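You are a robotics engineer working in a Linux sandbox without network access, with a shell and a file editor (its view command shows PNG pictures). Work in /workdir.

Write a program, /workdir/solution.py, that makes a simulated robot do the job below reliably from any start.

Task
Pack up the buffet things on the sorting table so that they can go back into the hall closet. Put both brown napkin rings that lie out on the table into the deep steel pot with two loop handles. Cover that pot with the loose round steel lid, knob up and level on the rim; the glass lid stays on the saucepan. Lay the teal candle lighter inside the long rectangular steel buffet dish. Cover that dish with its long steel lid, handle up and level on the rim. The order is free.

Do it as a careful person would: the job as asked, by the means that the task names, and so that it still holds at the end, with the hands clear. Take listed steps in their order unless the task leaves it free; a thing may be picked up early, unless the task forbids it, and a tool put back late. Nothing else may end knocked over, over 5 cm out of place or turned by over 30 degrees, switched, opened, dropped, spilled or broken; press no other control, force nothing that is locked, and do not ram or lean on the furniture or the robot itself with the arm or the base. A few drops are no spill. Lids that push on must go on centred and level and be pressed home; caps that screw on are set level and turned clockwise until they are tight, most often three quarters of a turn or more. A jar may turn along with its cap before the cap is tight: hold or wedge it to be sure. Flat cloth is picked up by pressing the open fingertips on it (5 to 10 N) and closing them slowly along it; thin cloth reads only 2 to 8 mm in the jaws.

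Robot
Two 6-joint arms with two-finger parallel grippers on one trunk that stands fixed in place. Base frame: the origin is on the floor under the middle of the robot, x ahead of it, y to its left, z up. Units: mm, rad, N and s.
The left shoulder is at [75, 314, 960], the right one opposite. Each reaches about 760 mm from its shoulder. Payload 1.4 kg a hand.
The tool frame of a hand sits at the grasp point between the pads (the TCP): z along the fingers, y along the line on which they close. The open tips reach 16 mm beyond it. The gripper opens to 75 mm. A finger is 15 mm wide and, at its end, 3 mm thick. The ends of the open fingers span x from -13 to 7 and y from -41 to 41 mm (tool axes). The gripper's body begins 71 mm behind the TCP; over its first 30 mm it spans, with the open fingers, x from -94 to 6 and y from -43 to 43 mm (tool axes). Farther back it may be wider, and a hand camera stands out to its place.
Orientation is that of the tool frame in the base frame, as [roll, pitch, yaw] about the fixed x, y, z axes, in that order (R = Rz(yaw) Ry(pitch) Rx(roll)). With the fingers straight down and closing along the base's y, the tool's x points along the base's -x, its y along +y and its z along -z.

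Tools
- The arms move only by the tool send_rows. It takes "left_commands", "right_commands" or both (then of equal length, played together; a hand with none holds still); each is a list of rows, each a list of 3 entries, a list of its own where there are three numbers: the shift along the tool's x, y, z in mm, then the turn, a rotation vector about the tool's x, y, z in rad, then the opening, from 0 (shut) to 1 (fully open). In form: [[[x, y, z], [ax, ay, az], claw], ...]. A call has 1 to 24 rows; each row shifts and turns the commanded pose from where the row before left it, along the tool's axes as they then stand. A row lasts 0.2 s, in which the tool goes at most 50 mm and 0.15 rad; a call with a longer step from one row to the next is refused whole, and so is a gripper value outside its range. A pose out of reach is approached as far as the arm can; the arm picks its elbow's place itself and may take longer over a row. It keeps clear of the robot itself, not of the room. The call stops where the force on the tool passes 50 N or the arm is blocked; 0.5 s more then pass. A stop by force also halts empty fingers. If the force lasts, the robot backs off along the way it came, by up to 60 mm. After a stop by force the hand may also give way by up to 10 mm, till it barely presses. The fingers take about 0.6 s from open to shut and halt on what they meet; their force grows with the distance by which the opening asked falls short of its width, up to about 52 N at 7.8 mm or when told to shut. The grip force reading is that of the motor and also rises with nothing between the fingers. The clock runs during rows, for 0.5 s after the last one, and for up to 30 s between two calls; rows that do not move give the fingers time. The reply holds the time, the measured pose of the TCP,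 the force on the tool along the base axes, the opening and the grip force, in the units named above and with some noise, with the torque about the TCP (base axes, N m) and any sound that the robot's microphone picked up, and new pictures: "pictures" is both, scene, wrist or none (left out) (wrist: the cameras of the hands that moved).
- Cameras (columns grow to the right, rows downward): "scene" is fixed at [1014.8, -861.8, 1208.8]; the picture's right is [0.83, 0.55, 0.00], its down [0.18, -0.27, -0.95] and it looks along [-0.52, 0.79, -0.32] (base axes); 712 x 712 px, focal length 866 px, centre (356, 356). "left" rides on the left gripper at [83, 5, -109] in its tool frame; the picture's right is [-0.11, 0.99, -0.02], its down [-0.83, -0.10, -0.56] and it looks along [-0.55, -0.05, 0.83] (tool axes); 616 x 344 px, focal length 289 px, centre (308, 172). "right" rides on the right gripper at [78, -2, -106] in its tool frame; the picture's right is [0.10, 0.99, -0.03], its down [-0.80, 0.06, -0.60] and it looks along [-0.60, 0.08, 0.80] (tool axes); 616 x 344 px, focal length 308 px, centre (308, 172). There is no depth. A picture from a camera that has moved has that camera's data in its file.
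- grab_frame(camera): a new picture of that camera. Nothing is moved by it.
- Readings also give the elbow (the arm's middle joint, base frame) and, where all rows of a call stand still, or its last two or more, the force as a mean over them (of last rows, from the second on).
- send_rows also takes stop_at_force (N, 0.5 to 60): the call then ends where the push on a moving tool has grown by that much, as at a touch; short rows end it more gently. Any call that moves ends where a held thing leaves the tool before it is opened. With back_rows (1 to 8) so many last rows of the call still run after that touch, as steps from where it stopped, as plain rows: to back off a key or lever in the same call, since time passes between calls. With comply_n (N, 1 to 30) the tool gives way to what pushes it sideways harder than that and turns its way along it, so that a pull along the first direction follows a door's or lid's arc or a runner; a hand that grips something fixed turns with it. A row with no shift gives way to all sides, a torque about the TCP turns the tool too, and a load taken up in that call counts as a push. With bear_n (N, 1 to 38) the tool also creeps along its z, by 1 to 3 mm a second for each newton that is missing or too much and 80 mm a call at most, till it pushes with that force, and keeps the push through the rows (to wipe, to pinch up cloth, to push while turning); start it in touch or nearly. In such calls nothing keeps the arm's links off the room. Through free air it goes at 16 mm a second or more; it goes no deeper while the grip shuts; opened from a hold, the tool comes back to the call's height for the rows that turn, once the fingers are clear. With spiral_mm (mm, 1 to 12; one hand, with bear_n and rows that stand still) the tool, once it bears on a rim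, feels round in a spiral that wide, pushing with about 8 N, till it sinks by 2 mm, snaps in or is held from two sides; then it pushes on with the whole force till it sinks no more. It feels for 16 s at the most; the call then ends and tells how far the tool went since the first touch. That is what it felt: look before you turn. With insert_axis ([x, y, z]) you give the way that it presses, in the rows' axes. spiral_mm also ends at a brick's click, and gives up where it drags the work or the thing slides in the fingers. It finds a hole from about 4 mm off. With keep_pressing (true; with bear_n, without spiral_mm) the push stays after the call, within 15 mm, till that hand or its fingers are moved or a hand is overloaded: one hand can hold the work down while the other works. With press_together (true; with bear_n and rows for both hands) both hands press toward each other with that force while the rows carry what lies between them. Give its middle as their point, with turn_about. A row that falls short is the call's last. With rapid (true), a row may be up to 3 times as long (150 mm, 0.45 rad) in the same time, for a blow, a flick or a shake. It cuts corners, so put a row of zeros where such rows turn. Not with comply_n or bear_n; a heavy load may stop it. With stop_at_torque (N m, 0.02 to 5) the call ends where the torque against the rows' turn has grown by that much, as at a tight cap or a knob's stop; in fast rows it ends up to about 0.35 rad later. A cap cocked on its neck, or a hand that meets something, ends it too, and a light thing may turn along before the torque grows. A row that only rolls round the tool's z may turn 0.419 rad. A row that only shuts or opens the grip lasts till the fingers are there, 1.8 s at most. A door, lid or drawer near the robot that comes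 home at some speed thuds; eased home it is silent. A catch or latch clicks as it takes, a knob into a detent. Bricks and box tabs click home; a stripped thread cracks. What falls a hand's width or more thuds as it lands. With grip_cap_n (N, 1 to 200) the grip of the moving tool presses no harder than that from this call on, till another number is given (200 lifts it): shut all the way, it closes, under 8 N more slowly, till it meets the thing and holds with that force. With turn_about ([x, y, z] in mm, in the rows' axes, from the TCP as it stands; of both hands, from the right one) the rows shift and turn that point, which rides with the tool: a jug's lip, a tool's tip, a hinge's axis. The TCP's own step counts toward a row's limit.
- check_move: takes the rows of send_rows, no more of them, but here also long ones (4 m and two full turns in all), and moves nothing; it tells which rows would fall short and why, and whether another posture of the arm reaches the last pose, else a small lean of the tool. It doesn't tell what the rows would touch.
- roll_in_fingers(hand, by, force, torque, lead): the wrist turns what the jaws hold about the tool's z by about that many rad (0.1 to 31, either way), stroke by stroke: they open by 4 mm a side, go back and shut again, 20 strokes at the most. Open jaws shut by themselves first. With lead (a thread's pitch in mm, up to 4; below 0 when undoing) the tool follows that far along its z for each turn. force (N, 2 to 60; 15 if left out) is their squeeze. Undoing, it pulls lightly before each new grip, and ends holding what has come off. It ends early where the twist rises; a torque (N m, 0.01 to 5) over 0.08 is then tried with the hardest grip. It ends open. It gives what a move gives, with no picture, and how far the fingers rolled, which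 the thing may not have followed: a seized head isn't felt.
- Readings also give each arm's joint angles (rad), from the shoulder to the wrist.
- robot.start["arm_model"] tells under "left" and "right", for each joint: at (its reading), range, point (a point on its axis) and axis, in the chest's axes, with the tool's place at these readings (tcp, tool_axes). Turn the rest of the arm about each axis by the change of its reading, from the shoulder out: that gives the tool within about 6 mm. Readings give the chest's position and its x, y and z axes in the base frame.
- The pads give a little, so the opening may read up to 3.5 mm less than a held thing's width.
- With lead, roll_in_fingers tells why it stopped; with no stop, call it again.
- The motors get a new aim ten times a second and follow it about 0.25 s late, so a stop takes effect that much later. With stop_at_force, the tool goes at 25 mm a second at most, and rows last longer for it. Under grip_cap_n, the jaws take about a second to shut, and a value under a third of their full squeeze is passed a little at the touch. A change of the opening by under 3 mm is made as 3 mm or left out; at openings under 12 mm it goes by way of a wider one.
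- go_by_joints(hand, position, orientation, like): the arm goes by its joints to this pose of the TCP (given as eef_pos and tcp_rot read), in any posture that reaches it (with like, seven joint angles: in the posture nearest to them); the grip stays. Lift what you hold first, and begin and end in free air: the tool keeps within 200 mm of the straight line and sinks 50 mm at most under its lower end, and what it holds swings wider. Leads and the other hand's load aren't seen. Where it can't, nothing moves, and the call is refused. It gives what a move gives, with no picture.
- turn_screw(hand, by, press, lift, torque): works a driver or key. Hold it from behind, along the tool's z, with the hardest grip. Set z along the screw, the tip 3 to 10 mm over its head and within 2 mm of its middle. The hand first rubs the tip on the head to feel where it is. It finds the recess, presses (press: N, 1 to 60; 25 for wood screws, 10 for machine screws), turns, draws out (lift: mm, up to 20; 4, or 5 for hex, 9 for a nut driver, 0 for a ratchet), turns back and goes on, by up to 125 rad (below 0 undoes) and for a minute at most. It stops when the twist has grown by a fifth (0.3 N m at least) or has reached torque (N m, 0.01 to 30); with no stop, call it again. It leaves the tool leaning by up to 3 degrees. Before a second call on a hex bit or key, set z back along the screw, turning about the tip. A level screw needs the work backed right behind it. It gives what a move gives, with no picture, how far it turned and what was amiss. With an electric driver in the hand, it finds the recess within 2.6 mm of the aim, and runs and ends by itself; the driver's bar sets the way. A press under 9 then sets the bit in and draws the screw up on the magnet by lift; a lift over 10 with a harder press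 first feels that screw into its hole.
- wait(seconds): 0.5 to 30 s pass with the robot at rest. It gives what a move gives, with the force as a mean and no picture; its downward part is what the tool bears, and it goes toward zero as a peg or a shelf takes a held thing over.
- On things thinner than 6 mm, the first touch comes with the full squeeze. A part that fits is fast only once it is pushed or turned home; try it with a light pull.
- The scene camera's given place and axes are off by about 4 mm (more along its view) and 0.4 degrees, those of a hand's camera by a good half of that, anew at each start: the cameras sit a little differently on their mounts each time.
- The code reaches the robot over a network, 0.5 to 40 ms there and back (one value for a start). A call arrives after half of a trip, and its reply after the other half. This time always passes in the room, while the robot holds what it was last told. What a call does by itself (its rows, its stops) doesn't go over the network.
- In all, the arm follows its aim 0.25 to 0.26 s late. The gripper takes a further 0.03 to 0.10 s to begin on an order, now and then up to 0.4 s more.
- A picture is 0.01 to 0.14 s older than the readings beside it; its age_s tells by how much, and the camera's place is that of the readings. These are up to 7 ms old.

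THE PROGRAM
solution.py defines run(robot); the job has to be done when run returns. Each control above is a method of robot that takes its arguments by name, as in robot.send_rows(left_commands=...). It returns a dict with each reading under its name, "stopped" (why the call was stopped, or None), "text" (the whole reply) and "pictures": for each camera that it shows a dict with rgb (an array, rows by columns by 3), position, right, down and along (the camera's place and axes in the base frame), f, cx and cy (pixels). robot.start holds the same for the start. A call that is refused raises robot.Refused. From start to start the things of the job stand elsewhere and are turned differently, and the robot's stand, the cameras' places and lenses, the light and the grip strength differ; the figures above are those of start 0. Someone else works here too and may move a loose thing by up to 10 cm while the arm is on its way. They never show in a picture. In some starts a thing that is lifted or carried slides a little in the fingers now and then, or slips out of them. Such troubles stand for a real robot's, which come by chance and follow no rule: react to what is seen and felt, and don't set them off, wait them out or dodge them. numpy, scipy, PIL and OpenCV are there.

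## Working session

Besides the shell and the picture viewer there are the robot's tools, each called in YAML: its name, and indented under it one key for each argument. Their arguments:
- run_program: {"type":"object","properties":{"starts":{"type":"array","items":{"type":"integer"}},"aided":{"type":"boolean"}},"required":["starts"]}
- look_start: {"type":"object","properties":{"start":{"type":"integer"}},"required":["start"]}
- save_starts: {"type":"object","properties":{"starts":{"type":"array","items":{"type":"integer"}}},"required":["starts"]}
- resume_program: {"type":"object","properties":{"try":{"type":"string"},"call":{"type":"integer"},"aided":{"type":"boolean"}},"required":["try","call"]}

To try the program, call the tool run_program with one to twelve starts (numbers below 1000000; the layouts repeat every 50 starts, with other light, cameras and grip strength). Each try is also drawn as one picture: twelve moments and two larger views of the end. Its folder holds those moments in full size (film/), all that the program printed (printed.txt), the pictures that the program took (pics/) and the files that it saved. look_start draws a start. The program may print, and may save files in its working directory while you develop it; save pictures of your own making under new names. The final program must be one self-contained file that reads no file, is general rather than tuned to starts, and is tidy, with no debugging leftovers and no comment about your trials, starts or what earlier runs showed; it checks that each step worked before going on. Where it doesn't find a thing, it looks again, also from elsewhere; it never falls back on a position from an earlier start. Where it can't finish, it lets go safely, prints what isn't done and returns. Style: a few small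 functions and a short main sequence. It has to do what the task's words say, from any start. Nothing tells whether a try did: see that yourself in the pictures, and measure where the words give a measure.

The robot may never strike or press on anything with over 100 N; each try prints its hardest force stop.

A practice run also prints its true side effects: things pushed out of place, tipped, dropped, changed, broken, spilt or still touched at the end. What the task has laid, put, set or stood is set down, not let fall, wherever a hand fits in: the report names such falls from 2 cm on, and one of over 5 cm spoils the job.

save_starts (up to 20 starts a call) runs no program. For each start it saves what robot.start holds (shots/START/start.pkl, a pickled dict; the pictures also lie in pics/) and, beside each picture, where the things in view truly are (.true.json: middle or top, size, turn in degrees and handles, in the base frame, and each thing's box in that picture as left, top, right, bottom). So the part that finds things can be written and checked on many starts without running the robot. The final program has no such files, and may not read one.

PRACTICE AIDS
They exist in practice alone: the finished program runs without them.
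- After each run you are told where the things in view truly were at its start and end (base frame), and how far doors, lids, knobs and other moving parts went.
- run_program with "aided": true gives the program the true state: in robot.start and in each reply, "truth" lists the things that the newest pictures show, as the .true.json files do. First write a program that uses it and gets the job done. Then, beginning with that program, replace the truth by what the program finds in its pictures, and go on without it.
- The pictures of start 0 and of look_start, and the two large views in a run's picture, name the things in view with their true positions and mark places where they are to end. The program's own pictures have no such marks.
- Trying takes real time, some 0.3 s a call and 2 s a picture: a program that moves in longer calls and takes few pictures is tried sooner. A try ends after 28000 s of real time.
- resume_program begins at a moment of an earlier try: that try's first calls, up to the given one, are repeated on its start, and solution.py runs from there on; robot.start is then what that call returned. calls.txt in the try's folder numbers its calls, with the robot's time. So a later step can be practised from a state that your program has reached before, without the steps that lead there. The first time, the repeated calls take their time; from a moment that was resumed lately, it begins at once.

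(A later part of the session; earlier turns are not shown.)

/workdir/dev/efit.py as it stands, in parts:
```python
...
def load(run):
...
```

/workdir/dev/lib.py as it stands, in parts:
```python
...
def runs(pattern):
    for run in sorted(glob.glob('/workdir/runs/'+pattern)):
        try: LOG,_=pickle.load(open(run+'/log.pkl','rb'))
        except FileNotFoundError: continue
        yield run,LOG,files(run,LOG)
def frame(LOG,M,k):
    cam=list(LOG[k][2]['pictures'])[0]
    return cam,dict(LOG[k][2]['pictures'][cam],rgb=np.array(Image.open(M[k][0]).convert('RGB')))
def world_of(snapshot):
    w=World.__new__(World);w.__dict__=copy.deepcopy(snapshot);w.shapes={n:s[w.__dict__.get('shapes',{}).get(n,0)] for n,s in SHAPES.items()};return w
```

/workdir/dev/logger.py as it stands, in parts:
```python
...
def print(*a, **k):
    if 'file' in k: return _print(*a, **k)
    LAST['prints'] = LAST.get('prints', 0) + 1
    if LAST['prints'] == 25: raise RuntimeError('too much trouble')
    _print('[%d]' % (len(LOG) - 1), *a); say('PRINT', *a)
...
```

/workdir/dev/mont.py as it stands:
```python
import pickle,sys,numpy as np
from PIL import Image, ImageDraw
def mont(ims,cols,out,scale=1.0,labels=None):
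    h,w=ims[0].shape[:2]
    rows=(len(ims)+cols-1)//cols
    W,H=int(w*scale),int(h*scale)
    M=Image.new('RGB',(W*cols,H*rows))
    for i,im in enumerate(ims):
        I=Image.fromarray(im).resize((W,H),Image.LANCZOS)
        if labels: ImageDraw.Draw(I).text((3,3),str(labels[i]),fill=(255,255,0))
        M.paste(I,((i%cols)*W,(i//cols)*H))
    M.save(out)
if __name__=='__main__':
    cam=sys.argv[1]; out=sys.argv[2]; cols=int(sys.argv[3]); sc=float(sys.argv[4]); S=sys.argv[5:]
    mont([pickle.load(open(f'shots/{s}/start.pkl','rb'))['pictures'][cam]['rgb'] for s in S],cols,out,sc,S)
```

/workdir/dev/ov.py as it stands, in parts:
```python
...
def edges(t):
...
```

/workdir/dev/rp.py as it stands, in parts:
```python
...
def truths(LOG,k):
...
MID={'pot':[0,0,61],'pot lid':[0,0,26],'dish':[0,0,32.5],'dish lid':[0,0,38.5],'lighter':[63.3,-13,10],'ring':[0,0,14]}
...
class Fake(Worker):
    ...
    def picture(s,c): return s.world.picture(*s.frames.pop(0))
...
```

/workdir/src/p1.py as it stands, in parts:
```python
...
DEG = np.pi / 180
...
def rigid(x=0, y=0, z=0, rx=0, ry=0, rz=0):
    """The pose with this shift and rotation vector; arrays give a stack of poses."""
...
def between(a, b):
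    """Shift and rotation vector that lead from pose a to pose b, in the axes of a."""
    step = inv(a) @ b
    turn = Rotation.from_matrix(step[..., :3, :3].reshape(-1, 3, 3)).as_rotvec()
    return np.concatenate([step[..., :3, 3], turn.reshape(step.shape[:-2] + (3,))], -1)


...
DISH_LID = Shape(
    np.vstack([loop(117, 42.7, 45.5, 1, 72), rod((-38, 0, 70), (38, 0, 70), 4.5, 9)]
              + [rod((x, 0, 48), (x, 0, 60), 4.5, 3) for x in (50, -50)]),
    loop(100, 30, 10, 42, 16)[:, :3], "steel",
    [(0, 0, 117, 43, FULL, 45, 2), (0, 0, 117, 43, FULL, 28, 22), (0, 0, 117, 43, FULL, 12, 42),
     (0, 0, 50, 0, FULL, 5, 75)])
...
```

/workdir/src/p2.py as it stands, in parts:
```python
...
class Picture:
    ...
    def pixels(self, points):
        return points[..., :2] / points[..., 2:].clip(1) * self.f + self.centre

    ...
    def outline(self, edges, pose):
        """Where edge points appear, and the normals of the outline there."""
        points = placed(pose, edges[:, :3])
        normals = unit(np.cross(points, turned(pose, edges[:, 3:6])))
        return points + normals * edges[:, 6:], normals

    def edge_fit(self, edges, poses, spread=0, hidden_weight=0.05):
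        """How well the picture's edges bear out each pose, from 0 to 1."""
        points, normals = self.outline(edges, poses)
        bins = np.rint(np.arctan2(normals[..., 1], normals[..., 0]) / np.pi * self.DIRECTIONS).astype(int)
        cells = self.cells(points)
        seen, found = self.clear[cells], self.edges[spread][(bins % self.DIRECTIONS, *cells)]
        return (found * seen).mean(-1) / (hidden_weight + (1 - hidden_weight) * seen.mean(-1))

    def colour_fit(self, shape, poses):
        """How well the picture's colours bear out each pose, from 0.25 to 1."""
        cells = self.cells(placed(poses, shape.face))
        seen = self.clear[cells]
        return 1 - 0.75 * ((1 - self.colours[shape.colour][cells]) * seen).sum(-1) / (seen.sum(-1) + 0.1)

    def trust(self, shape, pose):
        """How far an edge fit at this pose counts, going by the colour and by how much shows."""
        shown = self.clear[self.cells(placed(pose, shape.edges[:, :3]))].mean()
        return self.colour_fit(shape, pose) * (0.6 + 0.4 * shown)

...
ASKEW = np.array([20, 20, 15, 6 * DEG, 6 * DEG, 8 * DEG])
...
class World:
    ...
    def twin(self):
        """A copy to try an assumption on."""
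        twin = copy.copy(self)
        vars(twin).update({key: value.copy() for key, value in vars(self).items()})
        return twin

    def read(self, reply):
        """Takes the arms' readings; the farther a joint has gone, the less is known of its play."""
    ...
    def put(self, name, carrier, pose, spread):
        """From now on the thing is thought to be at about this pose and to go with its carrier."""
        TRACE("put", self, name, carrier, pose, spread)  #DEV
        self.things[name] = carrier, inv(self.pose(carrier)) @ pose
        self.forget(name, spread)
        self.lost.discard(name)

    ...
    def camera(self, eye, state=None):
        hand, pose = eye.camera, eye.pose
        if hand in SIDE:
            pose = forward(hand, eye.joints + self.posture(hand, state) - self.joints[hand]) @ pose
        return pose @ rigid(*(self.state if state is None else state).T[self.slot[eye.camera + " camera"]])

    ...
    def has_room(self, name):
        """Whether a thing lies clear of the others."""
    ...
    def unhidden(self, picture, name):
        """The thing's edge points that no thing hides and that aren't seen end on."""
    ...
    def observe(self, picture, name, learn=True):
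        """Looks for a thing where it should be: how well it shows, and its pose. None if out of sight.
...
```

```bash
cd /workdir && cat src/p4.py; cat dev/logger.py; cat dev/offtarget.py; cat dev/ab.py; cat dev/ed.py
```

```text
# ---------------------------------------------------------------- the job

OTHER = {"left": "right", "right": "left"}
JOB = ("ring 1", "ring 2", "lighter", "dish lid", "pot lid")
ATTEMPTS = 7
HANDLED = np.array([2, 2, 2, 2 * DEG, 2 * DEG, 2 * DEG])


def view(worker, points):
    """Brings the nearer hand's camera over these points, and returns that hand."""
    hand = "left" if points[:, 1].mean() > 0 else "right"
    worker.travel(OTHER[hand], REST)
    worker.travel(hand, worker.planner.viewpoint(worker.open_views[hand], points))
    return hand


def confirm(worker, name):
    """Has a close look at a thing; it counts as lost unless it shows."""
    world, points = worker.world, worker.world.shapes[name].edges[::7, :3]
    for _ in range(3):
        hand = view(worker, placed(world.pose(name), np.vstack([points, points * [-1, -1, 1]])))
        try:
            if worker.look([hand, "scene"], name):
                worker.planner.note_free(placed(world.pose(name), world.shapes[name].foot))
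                return
        except Moved:
            continue
        except Mishap:
            break
    world.lost.add(name)


def within_reach(hand, count=50000):
    """Random poses flat on the table within a hand's reach."""
    out, angle = np.sqrt(RNG.uniform(290 ** 2, 740 ** 2, count)), RNG.uniform(-0.8, 0.8, count)
    return rigid(*ROOT[hand][:2], rz=angle) @ rigid(out, rz=RNG.uniform(-np.pi, np.pi, count))


def fallen_from(pose, count=50000):
    """Random poses in which a thing may have come to lie on or against others."""
    x, y, rx, ry, turn = RNG.standard_normal((5, count)) * RNG.uniform(0, 1, count) * [[50], [50], [0.3], [0.3], [0.3]]
    height = RNG.uniform(0, 1, count) * pose[2, 3]
    return rigid(pose[0, 3] + x, pose[1, 3] + y, height, rx, ry) @ rigid(rz=heading(pose) + turn)


def sightings(worker):
    """Finds of the lost things, picture by picture: where they left a hand, from afar, then along the table."""
    world = worker.world

    def scan(picture, hands):
        return [find for hand in hands for name in sorted(world.lost)
                for shape in SHAPES[name][:1 + (name in worker.left_at or worker.surveys > 1)]
                for find in world.discover(picture, name, shape, within_reach(hand))]

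    for name in sorted(world.lost & set(worker.left_at)):
        pose = inv(world.pose("table")) @ worker.left_at[name]
        under = world.pose("table") @ rigid(*pose[:2, 3], rz=heading(pose))
        hand = view(worker, placed(under, 1.3 * world.shapes[name].edges[::5, :3]))
        picture = worker.picture(hand)
        yield scan(picture, [hand])
        if name in world.lost and "ring" not in name:
            yield world.discover(picture, name, SHAPES[name][0], fallen_from(pose), ASKEW, 8)
    yield scan(worker.picture("scene"), SIDE)
    for y in np.array([100, 280, 460, -100, -280, -460]) + RNG.uniform(-50, 50):
        hand = view(worker, placed(world.pose("table"), grid([400, 560, 720], [y - 130, y, y + 130], 0)))
        yield scan(worker.picture(hand), [hand])


def follow_up(worker, finds, least, tried):
    """Has a close look at the finds that are worth it, the best first; containers are hard to mistake."""
    world = worker.world

    def worth(find):
        return find.score + 0.1 * (find.name in CONTAINER.values())

    for find in sorted(finds, key=worth, reverse=True):
        places = tried.setdefault(find.name, [])
        if find.name in world.lost and worth(find) >= least and len(places) < 4:
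            room, place = world.accept(find), world.pose(find.name)[:3, 3]
            if room and all(norm(place - other) > 25 for other in places):
                TRACE("find", find.name, find.eye.camera, round(find.score, 2), place, find.spread is ASKEW, find.shape is ROLLED_RING)  #DEV
                places.append(place)
                confirm(worker, find.name)
            else:
                world.lost.add(find.name)


def survey(worker):
    """Looks for the lost things; plain finds are followed up at once, faint ones last."""
    finds, tried = [], {}
    worker.surveys += 1
    for new in sightings(worker):
        finds += new
        follow_up(worker, new, PLAIN, tried)
        if not worker.world.lost:
            return
    follow_up(worker, finds, FAINT, tried)
    for hand in SIDE if worker.world.lost else ():
        worker.world.loosen(hand, 0.3 * JOINT_ERROR)


def locate(worker, name):
    """Makes sure where a thing and its container are."""
    world, container = worker.world, CONTAINER[name]
    if not world.lost & {name, container}:
        if norm((world.pose(name) - world.pose(container))[:2, 3]) > 90:
            confirm(worker, container)
        confirm(worker, name)
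    if world.lost & {name, container}:
        survey(worker)
    for missing in world.lost & {name, container}:
        raise Mishap(f"the {missing} can't be found")


def is_in_place(world, name, tilt):
    """Whether a thing lies inside its container, or a lid centred on the rim within this tilt."""
    container = world.shapes[CONTAINER[name]]
    pose, rim = inv(world.pose(CONTAINER[name])) @ world.pose(name), container.edges[0, 2]
    TRACE("placed", name, np.round(pose[:3, 3], 1), "tilt %.1f yaw %.1f" % (np.arccos(min(1, pose[2, 2])) / DEG, heading(pose) / DEG))  #DEV
    if "lid" not in name:
        points = placed(pose, world.shapes[name].edges[:, :3])
        return points[:, 2].max() < rim - 10 and container.distance(points, filled=True).max() < 0
    askew = name == "dish lid" and abs(pose[1, 0]) > 2 * DEG
    return norm(pose[:2, 3]) < 4.5 and abs(pose[2, 3] - rim) < 6 and pose[2, 2] > np.cos(tilt) and not askew


def pick(worker, hand, name):
    """Comes down on a thing, with a look at each stage, grips it and lifts it."""
    world, (grip, _) = worker.world, worker.planner.transfer(hand, name)

    def above(height):
        return rigid(z=height) @ world.pose(name) @ grip

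    x, y, _ = world.pose(CONTAINER[name])[:3, 3] - ROOT[OTHER[hand]]
    worker.travel(OTHER[hand], WATCHING + [np.arctan2(y, x), 0, 0, 0, 0, 0])
    worker.claw[hand] = HANDLING[world.shapes[name]].opening
    worker.travel(hand, inverse(hand, above(30))[0], short_by=60)
    worker.look([hand, OTHER[hand], "scene"], name)
    worker.travel(hand, inverse(hand, above(30))[0], stride=18)
    worker.look([hand, "scene"], name)
    worker.reach(hand, above(22), within=3)
    worker.reach(hand, above(0), within=2.5)
    worker.look([hand, "scene"], name)
    worker.taken_from = world.pose(name)
    world.put(name, hand, world.pose(name), HANDLED * (1 if "lid" in name else 3))
    worker.set_claw(hand, 0)
    worker.rise(hand, 35)
    worker.look([hand, OTHER[hand], "scene"], CONTAINER[name], name)


def centre_pot_lid(worker, hand, above):
    """Dips one side of the lid's skirt into the pot, slides it up to the wall and levels the lid."""
    rim = rigid(*worker.world.pose("pot")[:3, 3], rz=worker.world.posture(hand)[0]) @ rigid(0, 80, 122)

    def tipped(aside, height, tilt):
        return rim @ rigid(0, aside, height, rx=-tilt * DEG) @ inv(rim) @ above(-4)

    worker.reach(hand, tipped(-4, 12, 6), within=3)
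    worker.reach(hand, tipped(-4, -2, 6))
    worker.reach(hand, tipped(3, -3, 6), stride=3)
    worker.reach(hand, tipped(4, -3, 0), stride=5)


def let_go(worker, hand, name, carrier, pose):
    worker.relax(hand)
    worker.left_at[name] = rigid(z=15) @ pose
    worker.world.put(name, carrier, pose, HANDLED * (1 if "lid" in name else [5, 5, 1, 1, 1, 4]))
    worker.set_claw(hand, worker.world.opening[hand] + (32 if "lid" in name else 14))


def put_down(worker, hand, name):
    """Carries the held thing over its container, looks at both and sets it down."""
    world, container, cameras = worker.world, CONTAINER[name], [hand, OTHER[hand], "scene"]
    level = HANDLING[world.shapes[name]].level

    def above(height):
        return rigid(z=level + height) @ world.pose(container) @ seat @ inv(world.pose(name)) @ world.pose(hand)

    _, seat = worker.planner.transfer(hand, name)
    depth = world.shapes[container].edges[0, 2] - level - seat[2, 3]
    worker.travel(hand, inverse(hand, above(22))[0], stride=25, short_by=max(depth, 30))
    worker.look(cameras, container, name)
    _, seat = worker.planner.transfer(hand, name)
    worker.travel(hand, inverse(hand, above(22))[0], stride=12)
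    if "lid" in name:
        worker.look(cameras, container, name)
    if name == "pot lid":
        centre_pot_lid(worker, hand, above)
    else:
        worker.reach(hand, above(12), within=2.5 if "lid" in name else 6)
        worker.reach(hand, above(-2))
    world.loosen(container, 1.5 * NUDGE)
    let_go(worker, hand, name, container, world.pose(container) @ rigid(*seat[:2, 3], level, rz=heading(seat)))


def withdraw(worker, hand):
    """Sets a held thing back where it was taken from, and takes the hand clear."""
    world = worker.world
    for name in world.known(hand):
        tool = worker.taken_from @ inv(world.pose(name)) @ world.pose(hand)
        worker.travel(hand, inverse(hand, rigid(z=25) @ tool)[0], stride=20)
        worker.reach(hand, rigid(z=-2) @ tool, within=4)
        let_go(worker, hand, name, "table", worker.taken_from)
    if world.pose(hand)[2, 3] < world.pose("table")[2, 3] + 190:
        worker.rise(hand, 35)
    worker.travel(hand, REST)
    worker.set_claw(hand, OPEN)


def clear_hands(worker):
    for hand in SIDE:
        for _ in range(3):
            with reporting("Drawing back"):
                if worker.claw[hand] < OPEN:
                    withdraw(worker, hand)
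                worker.travel(hand, REST)
                break


def carry(worker, name):
    """Takes a thing to its container; once it is held, a neighbour that moves only changes the way."""
    world = worker.world
    hand = "left" if (world.pose(name) + world.pose(CONTAINER[name]))[1, 3] > 0 else "right"
    with contextlib.suppress(Moved):
        pick(worker, hand, name)
    for _ in range(4):
        with contextlib.suppress(Moved):
            if name in world.known(hand):
                put_down(worker, hand, name)


def put_away(worker, name):
    """Gets a thing into or onto its container and checks it there; tells whether that worked."""
    world = worker.world
    for attempt in range(ATTEMPTS + 1):
        worker.least_fit = FAINT - 0.03 * attempt
        with reporting(name):
            locate(worker, name)
            if is_in_place(world, name, tilt=(2.9 if attempt < 3 else 4) * DEG):
                world.put(name, CONTAINER[name], world.pose(name), HANDLED)
                return True
            if attempt < ATTEMPTS:
                carry(worker, name)
        clear_hands(worker)
    return False


def get_ready(worker):
    """Lifts the hands and finds the things."""
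    for hand in SIDE:
        with reporting("Lifting a hand"):
            worker.follow(hand, [inverse(hand, rigid(-30, 0, 120) @ worker.world.pose(hand))[0], REST], 36)
    while worker.world.lost and worker.surveys < 3:
        with reporting("Looking round"):
            survey(worker)


def run(robot):
    worker = Worker(robot)
    get_ready(worker)
    undone = [name for name in JOB if not put_away(worker, name)]
    undone += [name for name in JOB[-2:] if name not in undone and not put_away(worker, name)]
    clear_hands(worker)
    print("Not done: " + ", ".join(undone) if undone else "All packed.")

# ---- development logger
import pickle, resource, time, traceback
np.set_printoptions(precision=2, suppress=True, linewidth=200)
LOG, EVENTS, DATA, LAST, STORY = [], [], [], {}, []
NM = {'cooking pot': 'pot', 'pot lid': 'pot lid', 'buffet dish': 'dish', 'buffet dish lid': 'dish lid', 'candle lighter': 'lighter', 'napkin ring': 'ring'}
def true_poses(r):
    T = {}
    for t in r.get('truth') or []:
        n = NM.get(t['name'])
        if n and 'centre' in t:
            P = rigid(*t['centre'][:2], t['centre'][2] - t['size'][2] / 2, rz=t['yaw'] * DEG)
            T.setdefault(n, []).append((P @ rigid(-63.3, 13) if n == 'lighter' else P, t['tilt']))
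    return T
def true_error(world, name):
    c = LAST.get('T', {}).get(name[:4] if name[:4] == 'ring' else name)
    if not c or name not in world.things: return ''
    P = world.pose(name); T, tilt = min(c, key=lambda t: norm(t[0][:3, 3] - P[:3, 3]))
    return ' true-est %s yaw %.1f tilt %s/%.1f' % (np.round(T[:3, 3] - P[:3, 3], 1), ((heading(T) - heading(P)) / DEG + 90) % 180 - 90, tilt, np.arccos(min(P[2, 2], 1)) / DEG)
def true_off(world, name):
    c = LAST.get('T', {}).get(name[:4] if name[:4] == 'ring' else name)
    return min(norm(t[0][:2, 3] - world.pose(name)[:2, 3]) + (t[1] % 180 > 45) * (t[1] < 135) * 20 for t in c) if c else -1
def say(*a):
    LAST.setdefault('f', open('trace.txt', 'w') if 'f' not in LAST else None)
    print('[%d %.0fs]' % (len(LOG) - 1, LAST.get('time', 0)), *a, file=LAST['f'], flush=True)
def TRACE(kind, *a):
    if kind == 'observe':
        world, pic, name, edges, expected, pose, lk, su, learn = a
        if not learn and world is not LAST.get('world'): return
        pts = pic.outline(edges, pose)[0]
        e = (pic.call, pic.eye.camera, name, pic.pixels(pts)[pic.clear[pic.cells(pts)] > 0], lk, su)
        if learn: world.__dict__.setdefault('ev', []).append(e)
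        elif name not in LAST['needed']: EVENTS.append(e); say('   chk', pic.eye.camera, name, 'like %.2f surprise %.1f' % (lk, su))
    elif kind == 'measure':
        EVENTS.extend(a[2].__dict__.get('ev', [])); say('   measure', a[0], a[1], a[3], [round(float(e[5]), 1) for e in a[2].__dict__.get('ev', [])])
    elif kind == 'sent':
        w, hand, r, last = a
        say('sent', hand, r[hand + '_eef_pos'], 'lag', np.round(forward(hand, w.aim[hand])[:3, 3] - r[hand + '_eef_pos'], 1) if last else '', np.round((w.aim[hand] - w.world.joints[hand]) / DEG, 1) if last else '',
            'F', r[hand + '_contact_force'], 'open', r[hand + '_opening'], r['stopped'] or '')
    elif kind == 'look':
        w, verdicts = a
        for n, v in verdicts.items(): say('LOOK', n, v, true_error(w.world, n))
    elif kind == 'before':
        w, cameras, needed = a; LAST['world'] = w.world; LAST['needed'] = needed
        STORY.append(('look', len(LOG), cameras, needed, dict(vars(w.world.twin()), shapes={n: SHAPES[n].index(s) for n, s in w.world.shapes.items()})))
    elif kind == 'put':
        world, name, carrier, pose, spread = a
        if world is LAST.get('world'):
            STORY.append(('put', len(LOG), name, carrier, inv(world.pose(carrier)) @ pose, spread, name in world.things and np.allclose(pose, world.pose(name))))
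    else:
        say(kind, *a)
_print = print
def print(*a, **k):
    if 'file' in k: return _print(*a, **k)
    LAST['prints'] = LAST.get('prints', 0) + 1
    if LAST['prints'] == 25: raise RuntimeError('too much trouble')
    _print('[%d]' % (len(LOG) - 1), *a); say('PRINT', *a)
class Recorder:
    def __init__(self, robot):
        self.robot, self.start, self.Refused = robot, robot.start, robot.Refused
        self.keep('start', {}, robot.start)
    def keep(self, name, kw, r):
        c = dict(r); c['pictures'] = {k: {f: x for f, x in v.items() if f != 'rgb'} for k, v in (r.get('pictures') or {}).items()}
        LOG.append((name, kw, c)); LAST['time'] = r.get('time', LAST.get('time'))
        for n, v in true_poses(r).items():
            T = LAST.setdefault('T', {})
            if n == 'ring' and len(v) == 1 and len(T.get(n, [])) == 2:
                v = v + [max(T[n], key=lambda t: norm(t[0][:3, 3] - v[0][0][:3, 3]))]
            T[n] = v
        return r
    def __getattr__(self, name):
        return lambda **kw: self.keep(name, kw, getattr(self.robot, name)(**kw))
_picture = World.picture
def picture(self, camera, data):
    p = _picture(self, camera, data); p.call = len(LOG) - 1
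    return p
World.picture = picture
job = run
def run(robot):
    try: job(Recorder(robot))
    except Exception: print(traceback.format_exc()[-600:])
    finally: pickle.dump((LOG, EVENTS), open('log.pkl', 'wb')); pickle.dump(STORY, open('story.pkl', 'wb')); print('cpu %.0f mem %d' % (time.process_time(), resource.getrusage(0).ru_maxrss / 1000))

# ---- practice only: the first set-down of each lid and of the lighter is off target
_put_down, DONE = put_down, set()
def put_down(worker, hand, name):
    if name in DONE or 'ring' in name: return _put_down(worker, hand, name)
    DONE.add(name); w = worker.world; c = w.pose(CONTAINER[name]); r = np.random.default_rng(int(c[0, 3] * 10))
    at = {'pot lid': rigid(r.uniform(-15, 15), r.uniform(25, 70), 128), 'dish lid': rigid(r.uniform(-15, 15), -r.uniform(40, 125), 67),
          'lighter': rigid(0, -r.uniform(40, 70), 67)}[name]
    yaw = heading(w.pose(name)) if name != 'dish lid' else heading(c) + np.pi * (np.cos(heading(c) - heading(w.pose(name))) < 0) + r.uniform(-.2, .2)
    goal = rigid(*c[:3, 3]) @ at @ rigid(rz=yaw) @ (rigid(rz=.8) @ rigid(-10) if name == 'lighter' else np.eye(4))
    tool = goal @ inv(w.pose(name)) @ w.pose(hand)
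    worker.travel(hand, inverse(hand, rigid(z=25) @ tool)[0], stride=25); worker.reach(hand, tool)
    worker.relax(hand); worker.left_at[name] = rigid(z=20) @ w.pose(name); w.lost.add(name)
    worker.set_claw(hand, w.opening[hand] + 30)
    raise Mishap('set down off target')
"""askew benchmark"""
from lib import *
from rp import truths,err
CASES=[(53,193,'dish lid',[199,227,262]),(52,264,'dish lid',[270,314,354,381,401]),(68,237,'dish lid',[243]),(68,331,'pot lid',[337,354]),(100,508,'pot lid',[515]),(52,528,'pot lid',[534]),(53,446,'pot lid',[452]),(68,159,'lighter',[166]),(100,169,'lighter',[176])]
for s,k0,name,ks in CASES:
  for run,LOG,M in runs('014_start%d'%s):
    S=[x for x in pickle.load(open(run+'/story.pkl','rb')) if x[0]=='look' and x[1]<k0][-1]
    w=world_of(S[4]);w.read(LOG[k0-1][2]);left=inv(w.pose('table'))@rigid(z=20)@w.pose(name);w.lost.add(name)
    for k in ks:
        k=next(j for j in range(k,999) if LOG[j][0]=='grab_frame');w.read(LOG[k-1][2]);P=w.picture(*frame(LOG,M,k));T=truths(LOG,k);out=[];t0=time.process_time()
        for rep in range(3):
            F=w.discover(P,name,SHAPES[name][0],fallen_from(left),ASKEW,8) if 'discover_askew' not in vars(World) else w.discover_askew(P,name,left)
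            if not F: out.append('-');continue
            f=max(F,key=lambda f:f.score);t=w.twin();t.accept(f);e=err(t,T,name);out.append('%.2f(%.0f/%.0f)'%(f.score,norm(e[:3]),e[4]))
        print(s,k,name,*out,'%.1fs'%((time.process_time()-t0)/3))
def sub(f,a,b):
    s=open(f).read(); assert s.count(a)==1,(f,s.count(a),a); open(f,'w').write(s.replace(a,b))
def cut(f,a,b,new):
    s=open(f).read(); i=s.index(a); j=s.index(b,i+1) if b else len(s); open(f,'w').write(s[:i]+new+s[j:])
p1,p2,p3,p4=[f'/workdir/src/p{i}.py' for i in (1,2,3,4)];L='/workdir/dev/logger.py'
```

```bash
cd /workdir && cat dev/lib.py dev/rp.py dev/v.py dev/tr.py; ls runs; ls dev
```

```text
import sys,glob,pickle,time,numpy as np
sys.path.insert(0,'/workdir/dev')
from v import files
from mont import mont
from PIL import Image
TRACE=true_error=lambda *a:None
exec(''.join(open(f'/workdir/src/p{i}.py').read() for i in (1,2,3,4)))
np.set_printoptions(precision=2,suppress=True,linewidth=200)
def runs(pattern):
    for run in sorted(glob.glob('/workdir/runs/'+pattern)):
        try: LOG,_=pickle.load(open(run+'/log.pkl','rb'))
        except FileNotFoundError: continue
        yield run,LOG,files(run,LOG)
def frame(LOG,M,k):
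    cam=list(LOG[k][2]['pictures'])[0]
    return cam,dict(LOG[k][2]['pictures'][cam],rgb=np.array(Image.open(M[k][0]).convert('RGB')))
def world_of(snapshot):
    w=World.__new__(World);w.__dict__=copy.deepcopy(snapshot);w.shapes={n:s[w.__dict__.get('shapes',{}).get(n,0)] for n,s in SHAPES.items()};return w
"""offline replay: rp.py 'glob' [-v name]"""
from lib import *
import lib
NM={'cooking pot':'pot','pot lid':'pot lid','buffet dish':'dish','buffet dish lid':'dish lid','candle lighter':'lighter','napkin ring':'ring'}
def truths(LOG,k):
    T={}
    for n,kw,r in LOG[:k+1]:
        N={}
        for t in r.get('truth') or []:
            n=NM.get(t['name'])
            if n and 'centre' in t: N.setdefault(n,[]).append(t)
        T.update(N)
    return T
MID={'pot':[0,0,61],'pot lid':[0,0,26],'dish':[0,0,32.5],'dish lid':[0,0,38.5],'lighter':[63.3,-13,10],'ring':[0,0,14]}
def err(w,T,name):
    n=name.strip(' 12');P=w.pose(name);c=placed(P,np.array([MID[n]]))[0];t=min(T[n],key=lambda t:norm(t['centre']-c))
    return np.r_[t['centre']-c,(t['yaw']-heading(P)/DEG+90)%180-90,min(t['tilt'],180-t['tilt'])-np.arccos(min(1,P[2,2]))/DEG]
class Fake(Worker):
    def __init__(s,w): s.world=w
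    def picture(s,c): return s.world.picture(*s.frames.pop(0))
if __name__=='__main__':
  R={};V=sys.argv[2:]
  SEEN={}
  def TR(kind,*a):
    if kind=='measure' and a[0] in V: print('     ',*a[:2],a[3])
    if kind=='look': SEEN.update(a[1])
  lib.TRACE=TR
  for run,LOG,M in runs(sys.argv[1]):
    w=None;notes=[]
    for s in pickle.load(open(run+'/story.pkl','rb')):
        if w is None: w=world_of(s[4]);at=s[1];F=Fake(w)
        for j in range(at,s[1]):
            if LOG[j][0]=='send_rows': w.read(LOG[j][2])
        at=s[1]
        if s[0]=='put':
            _,k,name,carrier,rel,spread,same=s;w.put(name,carrier,w.pose(name) if same else w.pose(carrier)@rel,spread);continue
        _,k,cams,needed,snap=s;w.lost=set(snap['lost']);F.frames=[frame(LOG,M,k+i) for i in range(len(cams))];T=truths(LOG,k+len(cams)-1)
        before={n:norm(err(w,T,n)[:2]) for n in w.known() if n.strip(' 12') in T}
        try: F.look(cams,*needed);seen={n for n in needed if SEEN[n]}
        except Mishap as e:
            n=max((n for n in before if n in str(e)),key=len,default=None);notes.append('%d:%s(%.0f>%.0f)'%(k,e,before[n],norm(err(w,T,n)[:2])) if n else str(e));continue
        for n in needed:
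            if n in CONTAINER and w.things[n][0]!='table' and n in before and CONTAINER[n] in before:
                e=err(w,T,n)-err(w,T,CONTAINER[n]);near=norm((w.pose(n)-w.pose(CONTAINER[n]))[:2,3])<25
                if n in V: print(run[-11:],k,n,w.things[n][0],n in seen,e)
                if near or 'lid' not in n: R.setdefault((n.strip(' 12'),w.things[n][0] in SIDE),[]).append([norm(e[:2]),abs(e[2]),abs(e[4]),abs(e[3])*(n in('dish lid','lighter')),n not in seen])
    print(run[-11:],'cpu %.0f'%time.process_time(),*notes)
  for k,v in sorted(R.items()): v=np.array(v);print(k,len(v),'xy z tilt yaw unseen: mean',v.mean(0),'max',v.max(0))
import sys,pickle,glob,cv2,numpy as np
sys.path.insert(0,'/workdir/dev')
from mont import mont
from PIL import Image
def files(run,LOG):
    M={}
    for cam in('left','right','scene'):
        F=sorted(glob.glob(f'{run}/pics/*_{cam}.png'),key=lambda f:int(f.split('/')[-1].split('_')[0]))
        K=[k for k,l in enumerate(LOG) if cam in l[2]['pictures']]
        assert len(F)==len(K),(cam,len(F),len(K))
        for k,f in zip(K,F): M.setdefault(k,[]).append(f)
    return M
def frames(run,calls):
    run=glob.glob(f'/workdir/runs/{run}')[0]
    LOG,EV=pickle.load(open(run+'/log.pkl','rb'));out=[];M=files(run,LOG)
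    for c in calls:
        for f in M.get(c,[]):
            cam=f.split('_')[-1][:-4];im=np.array(Image.open(f).convert('RGB'));lab=f'{run[-3:]} {c} {cam}';P=[]
            for k,ca,n,px,lk,su in EV:
                if k==c and ca==cam:
                    lab+=f' {n} {lk:.2f}';P+=list(px)
                    for u in px: cv2.circle(im,tuple(np.int32((u-.5)*16)),12,(0,255,0) if lk>.42 else (255,0,0),-1,cv2.LINE_AA,4)
            if cam=='scene':
                m=np.mean(P,0) if P else [356,400];x=int(np.clip(m[0]-308,0,96));y=int(np.clip(m[1]-190,0,368));im=im[y:y+344,x:x+616]
            out.append((np.ascontiguousarray(im),lab))
    return out
if __name__=='__main__':
    F=[]
    for a in sys.argv[1:]:
        if 'start' in a: run=a
        else: F+=frames(run,range(int(a.split('-')[0]),int(a.split('-')[-1])+1))
    mont([f[0] for f in F],3,'/workdir/dev/m1.png',.8,[f[1] for f in F])
import sys,pickle,glob,numpy as np
NM={'cooking pot':'pot','pot lid':'plid','buffet dish':'dish','buffet dish lid':'dlid','candle lighter':'lighter','napkin ring':'ring'}
for run in sorted(glob.glob('/workdir/runs/'+sys.argv[1])):
    LOG,EV=pickle.load(open(run+'/log.pkl','rb'));last={};out={}
    for k,(n,kw,r) in enumerate(LOG):
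        for t in r.get('truth') or []:
            m=NM.get(t['name'])
            if m and 'centre' in t and (len(sys.argv)<3 or m in sys.argv[2:]):
                v=np.r_[t['centre'],t['yaw'],t['tilt']];L=last.setdefault(m,[])
                if all(abs(v-w).max()>(1.5 if m=='ring' else .5) for w in (L if m=='ring' else L[-1:])): L.append(v);out.setdefault(m,[]).append('%d:%d,%d,%d/%d/%d'%(k,*v))
    print(run.split('/')[-1])
    for m in out: print(' ',m,*out[m])
002_start0
002_start1
003_start12
004_start52
004_start53
004_start54
004_start55
004_start57
004_start59
004_start61
004_start63
004_start64
004_start66
004_start67
004_start68
005_start66
006_start52
006_start53
006_start54
006_start57
007_start52
007_start54
008_start52
008_start53
008_start54
009_start54
009_start55
009_start57
009_start59
009_start61
009_start63
010_start55
010_start57
010_start61
010_start63
010_start64
010_start66
011_start50
011_start51
011_start57
011_start66
011_start67
011_start69
012_start61
013_start61
014_start100
014_start52
014_start53
014_start68
ab.py
base.py
build.sh
calib.py
cheat.py
dims.pkl
dims.py
e_lid.py
ed.py
efit.py
errm.py
ex1.py
ex2.py
ex3.py
fb.py
fric.py
hand.py
kin.py
lib.py
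logger.py
m1.png
m2.png
m3.png
m_left.png
m_right.png
mont.py
offtarget.py
ov.py
ov2.py
rp.py
sag.py
scan.py
t1.py
t10.py
t2.py
t3.py
t4.py
t5.py
t6.py
t7.py
t8.py
t9.py
tab.py
tr.py
tv.py
v.py
z.py
```

```bash
cd /workdir/dev && python tr.py '014_start5*' dish dlid | cut -c1-900; python - <<'E'
from lib import *
ims=[];labs=[]
for s,ks in((53,[199,227,262]),(52,[270,314,354])):
  for run,LOG,M in runs('014_start%d'%s):
    for k in ks:
        k=next(j for j in range(k,999) if LOG[j][0]=='grab_frame');c,d=frame(LOG,M,k);ims.append(d['rgb']);labs.append('%d %d %s'%(s,k,c))
mont(ims,3,'/workdir/dev/m1.png',.8,labs)
E
```

```text
014_start52
  dlid 0:509,-457,842/74/0 135:451,-436,842/73/0 256:449,-435,878/73/0 260:485,-238,953/-15/1 261:530,-192,935/-15/0 262:530,-193,910/-15/1 263:532,-192,907/-15/0 264:534,-199,893/-13/25 265:534,-199,892/-13/25 266:544,-250,875/5/25
  dish 0:524,-90,836/-5/0
014_start53
  dlid 0:572,-420,841/100/0 185:573,-420,880/100/0 189:557,-159,955/-171/1 190:578,-132,931/-172/1 191:579,-130,907/-172/0 192:579,-130,906/-172/0 395:580,-130,940/-172/0 399:579,-71,947/-176/0 403:572,-48,925/-178/0 407:573,-48,917/-179/0 408:570,-46,907/-178/1 409:569,-47,907/-178/1 410:569,-46,906/-178/0
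  dish 0:572,-47,835/2/0
```

View /workdir/dev/m1.png

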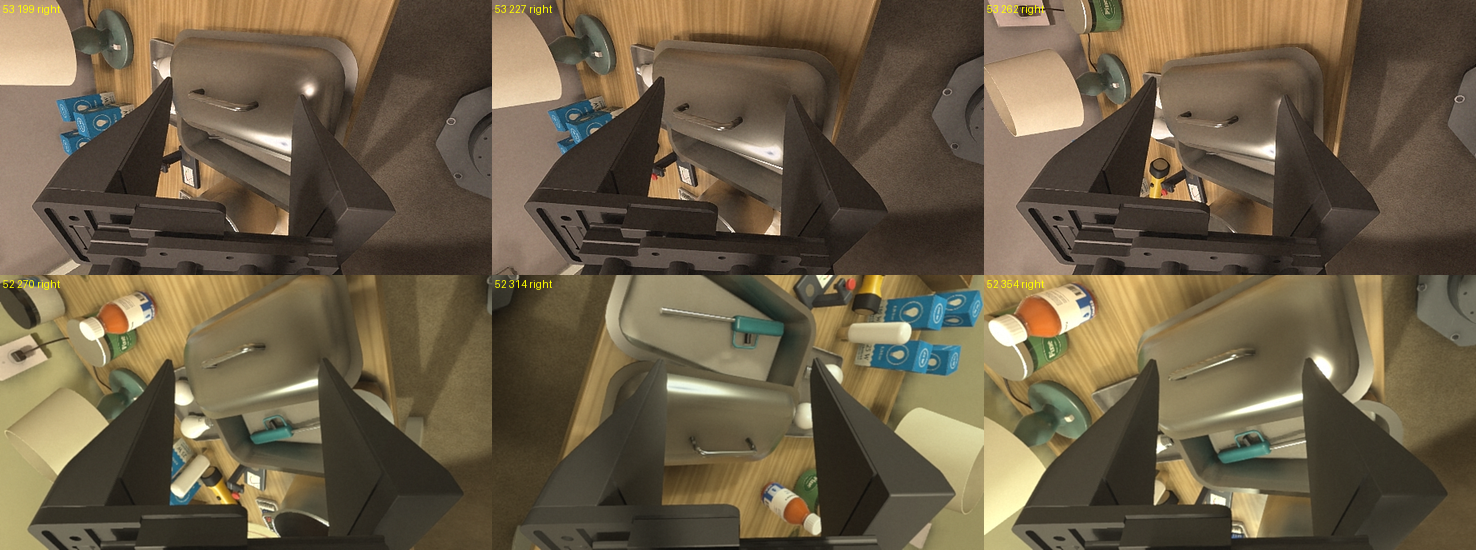

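```bash
cd /workdir/dev && cat > ab2.py <<'E'
from lib import *
from rp import truths,err,MID
ims=[];labs=[]
for s,k0,name,ks in [(53,193,'dish lid',[199,227,262]),(52,264,'dish lid',[270,314,354])]:
  for run,LOG,M in runs('014_start%d'%s):
    S=[x for x in pickle.load(open(run+'/story.pkl','rb')) if x[0]=='look' and x[1]<k0][-1]
    w=world_of(S[4]);w.read(LOG[k0-1][2]);left=inv(w.pose('table'))@rigid(z=20)@w.pose(name);w.lost.add(name)
    for k in ks:
        k=next(j for j in range(k,999) if LOG[j][0]=='grab_frame');w.read(LOG[k-1][2]);c,d=frame(LOG,M,k);P=w.picture(c,d);T=truths(LOG,k)
        t=T[name][0];best=None
        pose=rigid(*t['centre'],rz=t['yaw']*DEG)@rigid(rx=t['tilt']*DEG)@rigid(z=-38.5)
        tw=w.twin();tw.put(name,'table',pose,ASKEW);sh=DISH_LID
        fit,p=tw.observe(P,name,learn=False)
        print(s,k,'fit %.2f colour %.2f trust %.2f coarse %.2f handle %.2f room %s'%(fit,P.colour_fit(sh,p),P.trust(sh,p),P.half.edge_fit(sh.edges[::2],p,1,.3),P.edge_fit(sh.handles,p),tw.has_room(name)),between(pose,w.camera(P.eye)@p))
        im=d['rgb'].copy()
        for u in P.pixels(P.outline(tw.unhidden(P,name),p)[0]): cv2.circle(im,tuple(np.int32((u-.5)*16)),16,(0,255,0),-1,cv2.LINE_AA,4)
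        ims.append(im);labs.append('%d %d'%(s,k))
mont(ims,3,'/workdir/dev/m1.png',.8,labs)
E
python ab2.py
```

```text
53 199 fit 0.63 colour 0.41 trust 0.39 coarse 0.83 handle 0.58 room True [ 4.72  1.24  0.23 -0.01  0.01 -0.  ]
53 227 fit 0.58 colour 0.52 trust 0.48 coarse 0.79 handle 0.54 room True [ 4.6   2.3   0.52  0.01  0.01 -0.  ]
53 262 fit 0.60 colour 0.40 trust 0.38 coarse 0.79 handle 0.51 room True [ 4.88  1.81  0.22  0.    0.   -0.  ]
52 270 fit 0.61 colour 0.44 trust 0.42 coarse 0.81 handle 0.45 room True [ 4.47 -1.57  0.26 -0.01 -0.01  0.  ]
52 314 fit 0.57 colour 0.26 trust 0.24 coarse 0.78 handle 0.61 room True [ 1.93  0.81  1.    0.    0.   -0.01]
52 354 fit 0.61 colour 0.46 trust 0.41 coarse 0.80 handle 0.55 room True [ 2.82 -2.04  0.84 -0.01 -0.01  0.  ]
```

View /workdir/dev/m1.png

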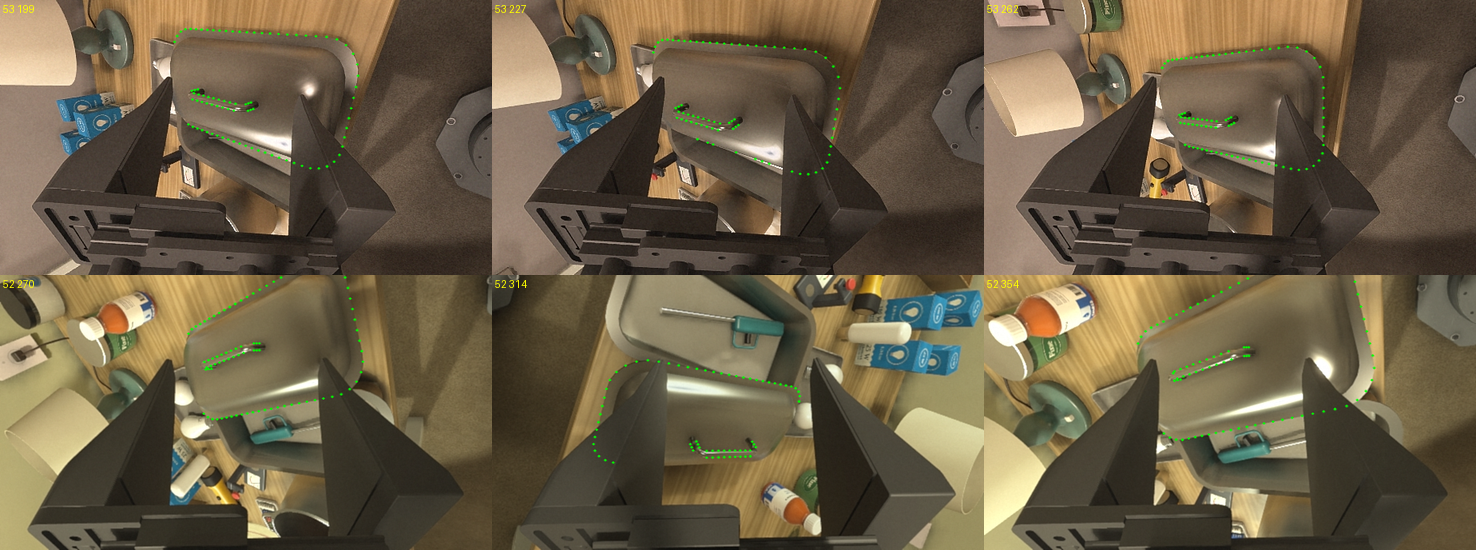

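```bash
cd /workdir/dev && cat > w1.py <<'E'
from lib import *
def tints(rgb):
    rgb=cv2.GaussianBlur(cv2.resize(np.float32(rgb),None,None,.5,.5,cv2.INTER_AREA),(0,0),.8);log=np.log(rgb+4)
    return np.dstack([log.mean(2), log[..., 0] - log[..., 2], log[..., 0] - log[..., 1]])
def wood(tint,q):
    warm = tint[(tint[..., 1] > 0.2) & (tint[..., 1] < 1.3)]
    warmth = warm[:, 0] + np.log(warm[:, 1])
    return np.median(warm[warmth >= np.quantile(warmth, q)], 0)
for pat in ('014_start52','014_start53','011_start57','011_start66','011_start50'):
  for run,LOG,M in runs(pat):
    R={}
    for k,l in enumerate(LOG):
        if l[0]=='grab_frame':
            c,d=frame(LOG,M,k);t=tints(d['rgb']);R.setdefault(c,[]).append(np.r_[wood(t,.6),wood(t,.85),np.median(t[-8:-2,140:170].reshape(-1,3),0)])
    for c,v in R.items():
        v=np.array(v);print(pat,c,len(v),'\n  first',v[0],'\n  q10  ',np.quantile(v,.1,0),'\n  q50  ',np.median(v,0),'\n  q90  ',np.quantile(v,.9,0))
E
python w1.py
```

```text
014_start52 left 82 
  first [4.81 0.61 0.22 4.89 0.62 0.22 4.13 0.38 0.17] 
  q10   [4.7  0.55 0.21 4.69 0.59 0.21 3.58 0.11 0.05] 
  q50   [4.81 0.6  0.21 4.82 0.63 0.22 4.14 0.2  0.09] 
  q90   [4.92 0.62 0.22 4.94 0.65 0.23 4.44 0.28 0.13]
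014_start52 right 100 
  first [4.88 0.69 0.19 5.02 0.68 0.19 3.64 0.26 0.07] 
  q10   [4.77 0.45 0.07 4.85 0.47 0.09 3.57 0.22 0.04] 
  q50   [4.88 0.61 0.17 4.97 0.69 0.19 3.76 0.29 0.07] 
  q90   [4.97 0.69 0.19 5.06 0.71 0.19 4.31 0.33 0.09]
014_start52 scene 101 
  first [4.9  0.51 0.23 4.86 0.55 0.24 5.14 0.38 0.12] 
  q10   [4.89 0.51 0.23 4.86 0.55 0.24 5.14 0.38 0.12] 
  q50   [4.9  0.52 0.23 4.87 0.55 0.24 5.14 0.38 0.12] 
  q90   [4.9  0.53 0.23 4.89 0.56 0.24 5.15 0.39 0.12]
014_start53 left 64 
  first [4.45 0.6  0.21 4.8  0.81 0.25 4.89 0.76 0.23] 
  q10   [4.7  0.44 0.16 4.72 0.76 0.24 3.48 0.27 0.12] 
  q50   [4.8  0.72 0.24 4.87 0.79 0.25 4.46 0.33 0.15] 
  q90   [4.93 0.79 0.26 4.95 0.83 0.27 4.9  0.71 0.24]
014_start53 right 84 
  first [4.68 0.72 0.28 4.93 0.72 0.28 4.04 0.23 0.12] 
  q10   [4.73 0.36 0.16 4.84 0.63 0.25 3.45 0.23 0.13] 
  q50   [4.84 0.65 0.26 4.92 0.72 0.27 3.89 0.25 0.13] 
  q90   [4.93 0.72 0.28 5.02 0.73 0.28 4.34 0.28 0.14]
014_start53 scene 91 
  first [4.7  0.72 0.26 4.76 0.74 0.27 4.85 0.68 0.24] 
  q10   [4.67 0.71 0.26 4.73 0.73 0.26 4.83 0.67 0.24] 
  q50   [4.72 0.72 0.26 4.77 0.74 0.27 4.84 0.67 0.25] 
  q90   [4.74 0.73 0.26 4.78 0.75 0.27 4.87 0.68 0.25]
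011_start57 scene 75 
  first [4.67 0.59 0.25 4.71 0.61 0.26 4.83 0.45 0.15] 
  q10   [4.66 0.57 0.25 4.69 0.59 0.26 4.83 0.45 0.15] 
  q50   [4.68 0.59 0.25 4.72 0.6  0.26 4.83 0.45 0.15] 
  q90   [4.71 0.59 0.25 4.74 0.61 0.26 4.83 0.45 0.15]
011_start57 left 47 
  first [4.8  0.66 0.3  4.85 0.68 0.31 3.47 0.2  0.11] 
  q10   [4.54 0.47 0.17 4.62 0.65 0.3  3.16 0.19 0.11] 
  q50   [4.68 0.54 0.26 4.79 0.68 0.31 3.4  0.21 0.13] 
  q90   [4.84 0.68 0.31 4.93 0.7  0.31 4.12 0.26 0.16]
011_start57 right 54 
  first [4.77 0.61 0.28 4.77 0.69 0.3  4.27 0.38 0.21] 
  q10   [4.48 0.44 0.18 4.34 0.64 0.28 3.24 0.19 0.12] 
  q50   [4.7  0.62 0.28 4.74 0.69 0.3  3.45 0.24 0.16] 
  q90   [4.77 0.68 0.3  4.81 0.72 0.32 4.29 0.36 0.21]
011_start66 scene 53 
  first [4.79 0.54 0.27 4.8  0.67 0.32 4.9  0.62 0.31] 
  q10   [4.79 0.53 0.26 4.77 0.66 0.32 4.87 0.62 0.31] 
  q50   [4.8  0.58 0.29 4.81 0.67 0.32 4.9  0.62 0.31] 
  q90   [4.82 0.62 0.3  4.84 0.68 0.32 4.9  0.63 0.31]
011_start66 left 41 
  first [4.94 0.46 0.08 5.   0.65 0.21 3.94 0.23 0.05] 
  q10   [4.73 0.44 0.08 4.79 0.64 0.21 3.57 0.19 0.02] 
  q50   [4.83 0.64 0.2  4.88 0.7  0.22 4.13 0.21 0.03] 
  q90   [4.92 0.69 0.22 4.99 0.72 0.23 4.24 0.24 0.07]
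011_start66 right 33 
  first [4.87 0.68 0.31 4.91 0.73 0.32 4.52 0.15 0.1 ] 
  q10   [4.69 0.42 0.17 4.75 0.64 0.29 3.45 0.21 0.14] 
  q50   [4.78 0.59 0.28 4.82 0.7  0.32 3.58 0.26 0.15] 
  q90   [4.89 0.74 0.33 4.92 0.74 0.33 4.1  0.3  0.17]
011_start50 scene 60 
  first [4.76 0.57 0.21 4.82 0.59 0.23 4.21 0.57 0.2 ] 
  q10   [4.74 0.56 0.21 4.8  0.59 0.23 4.21 0.57 0.19] 
  q50   [4.76 0.57 0.21 4.82 0.59 0.23 4.26 0.58 0.19] 
  q90   [4.78 0.57 0.21 4.86 0.6  0.23 4.27 0.58 0.2 ]
011_start50 left 45 
  first [4.68 0.58 0.25 4.78 0.61 0.26 3.75 0.13 0.07] 
  q10   [4.5  0.45 0.13 4.49 0.58 0.25 3.59 0.14 0.07] 
  q50   [4.62 0.58 0.24 4.67 0.63 0.27 3.85 0.16 0.09] 
  q90   [4.78 0.62 0.26 4.8  0.65 0.28 4.23 0.19 0.12]
011_start50 right 40 
  first [4.84 0.68 0.28 4.94 0.69 0.28 3.57 0.24 0.11] 
  q10   [4.74 0.43 0.15 4.8  0.64 0.26 3.3  0.21 0.09] 
  q50   [4.83 0.64 0.25 4.9  0.68 0.28 3.43 0.24 0.11] 
  q90   [4.93 0.67 0.28 4.95 0.69 0.28 4.01 0.27 0.12]
```

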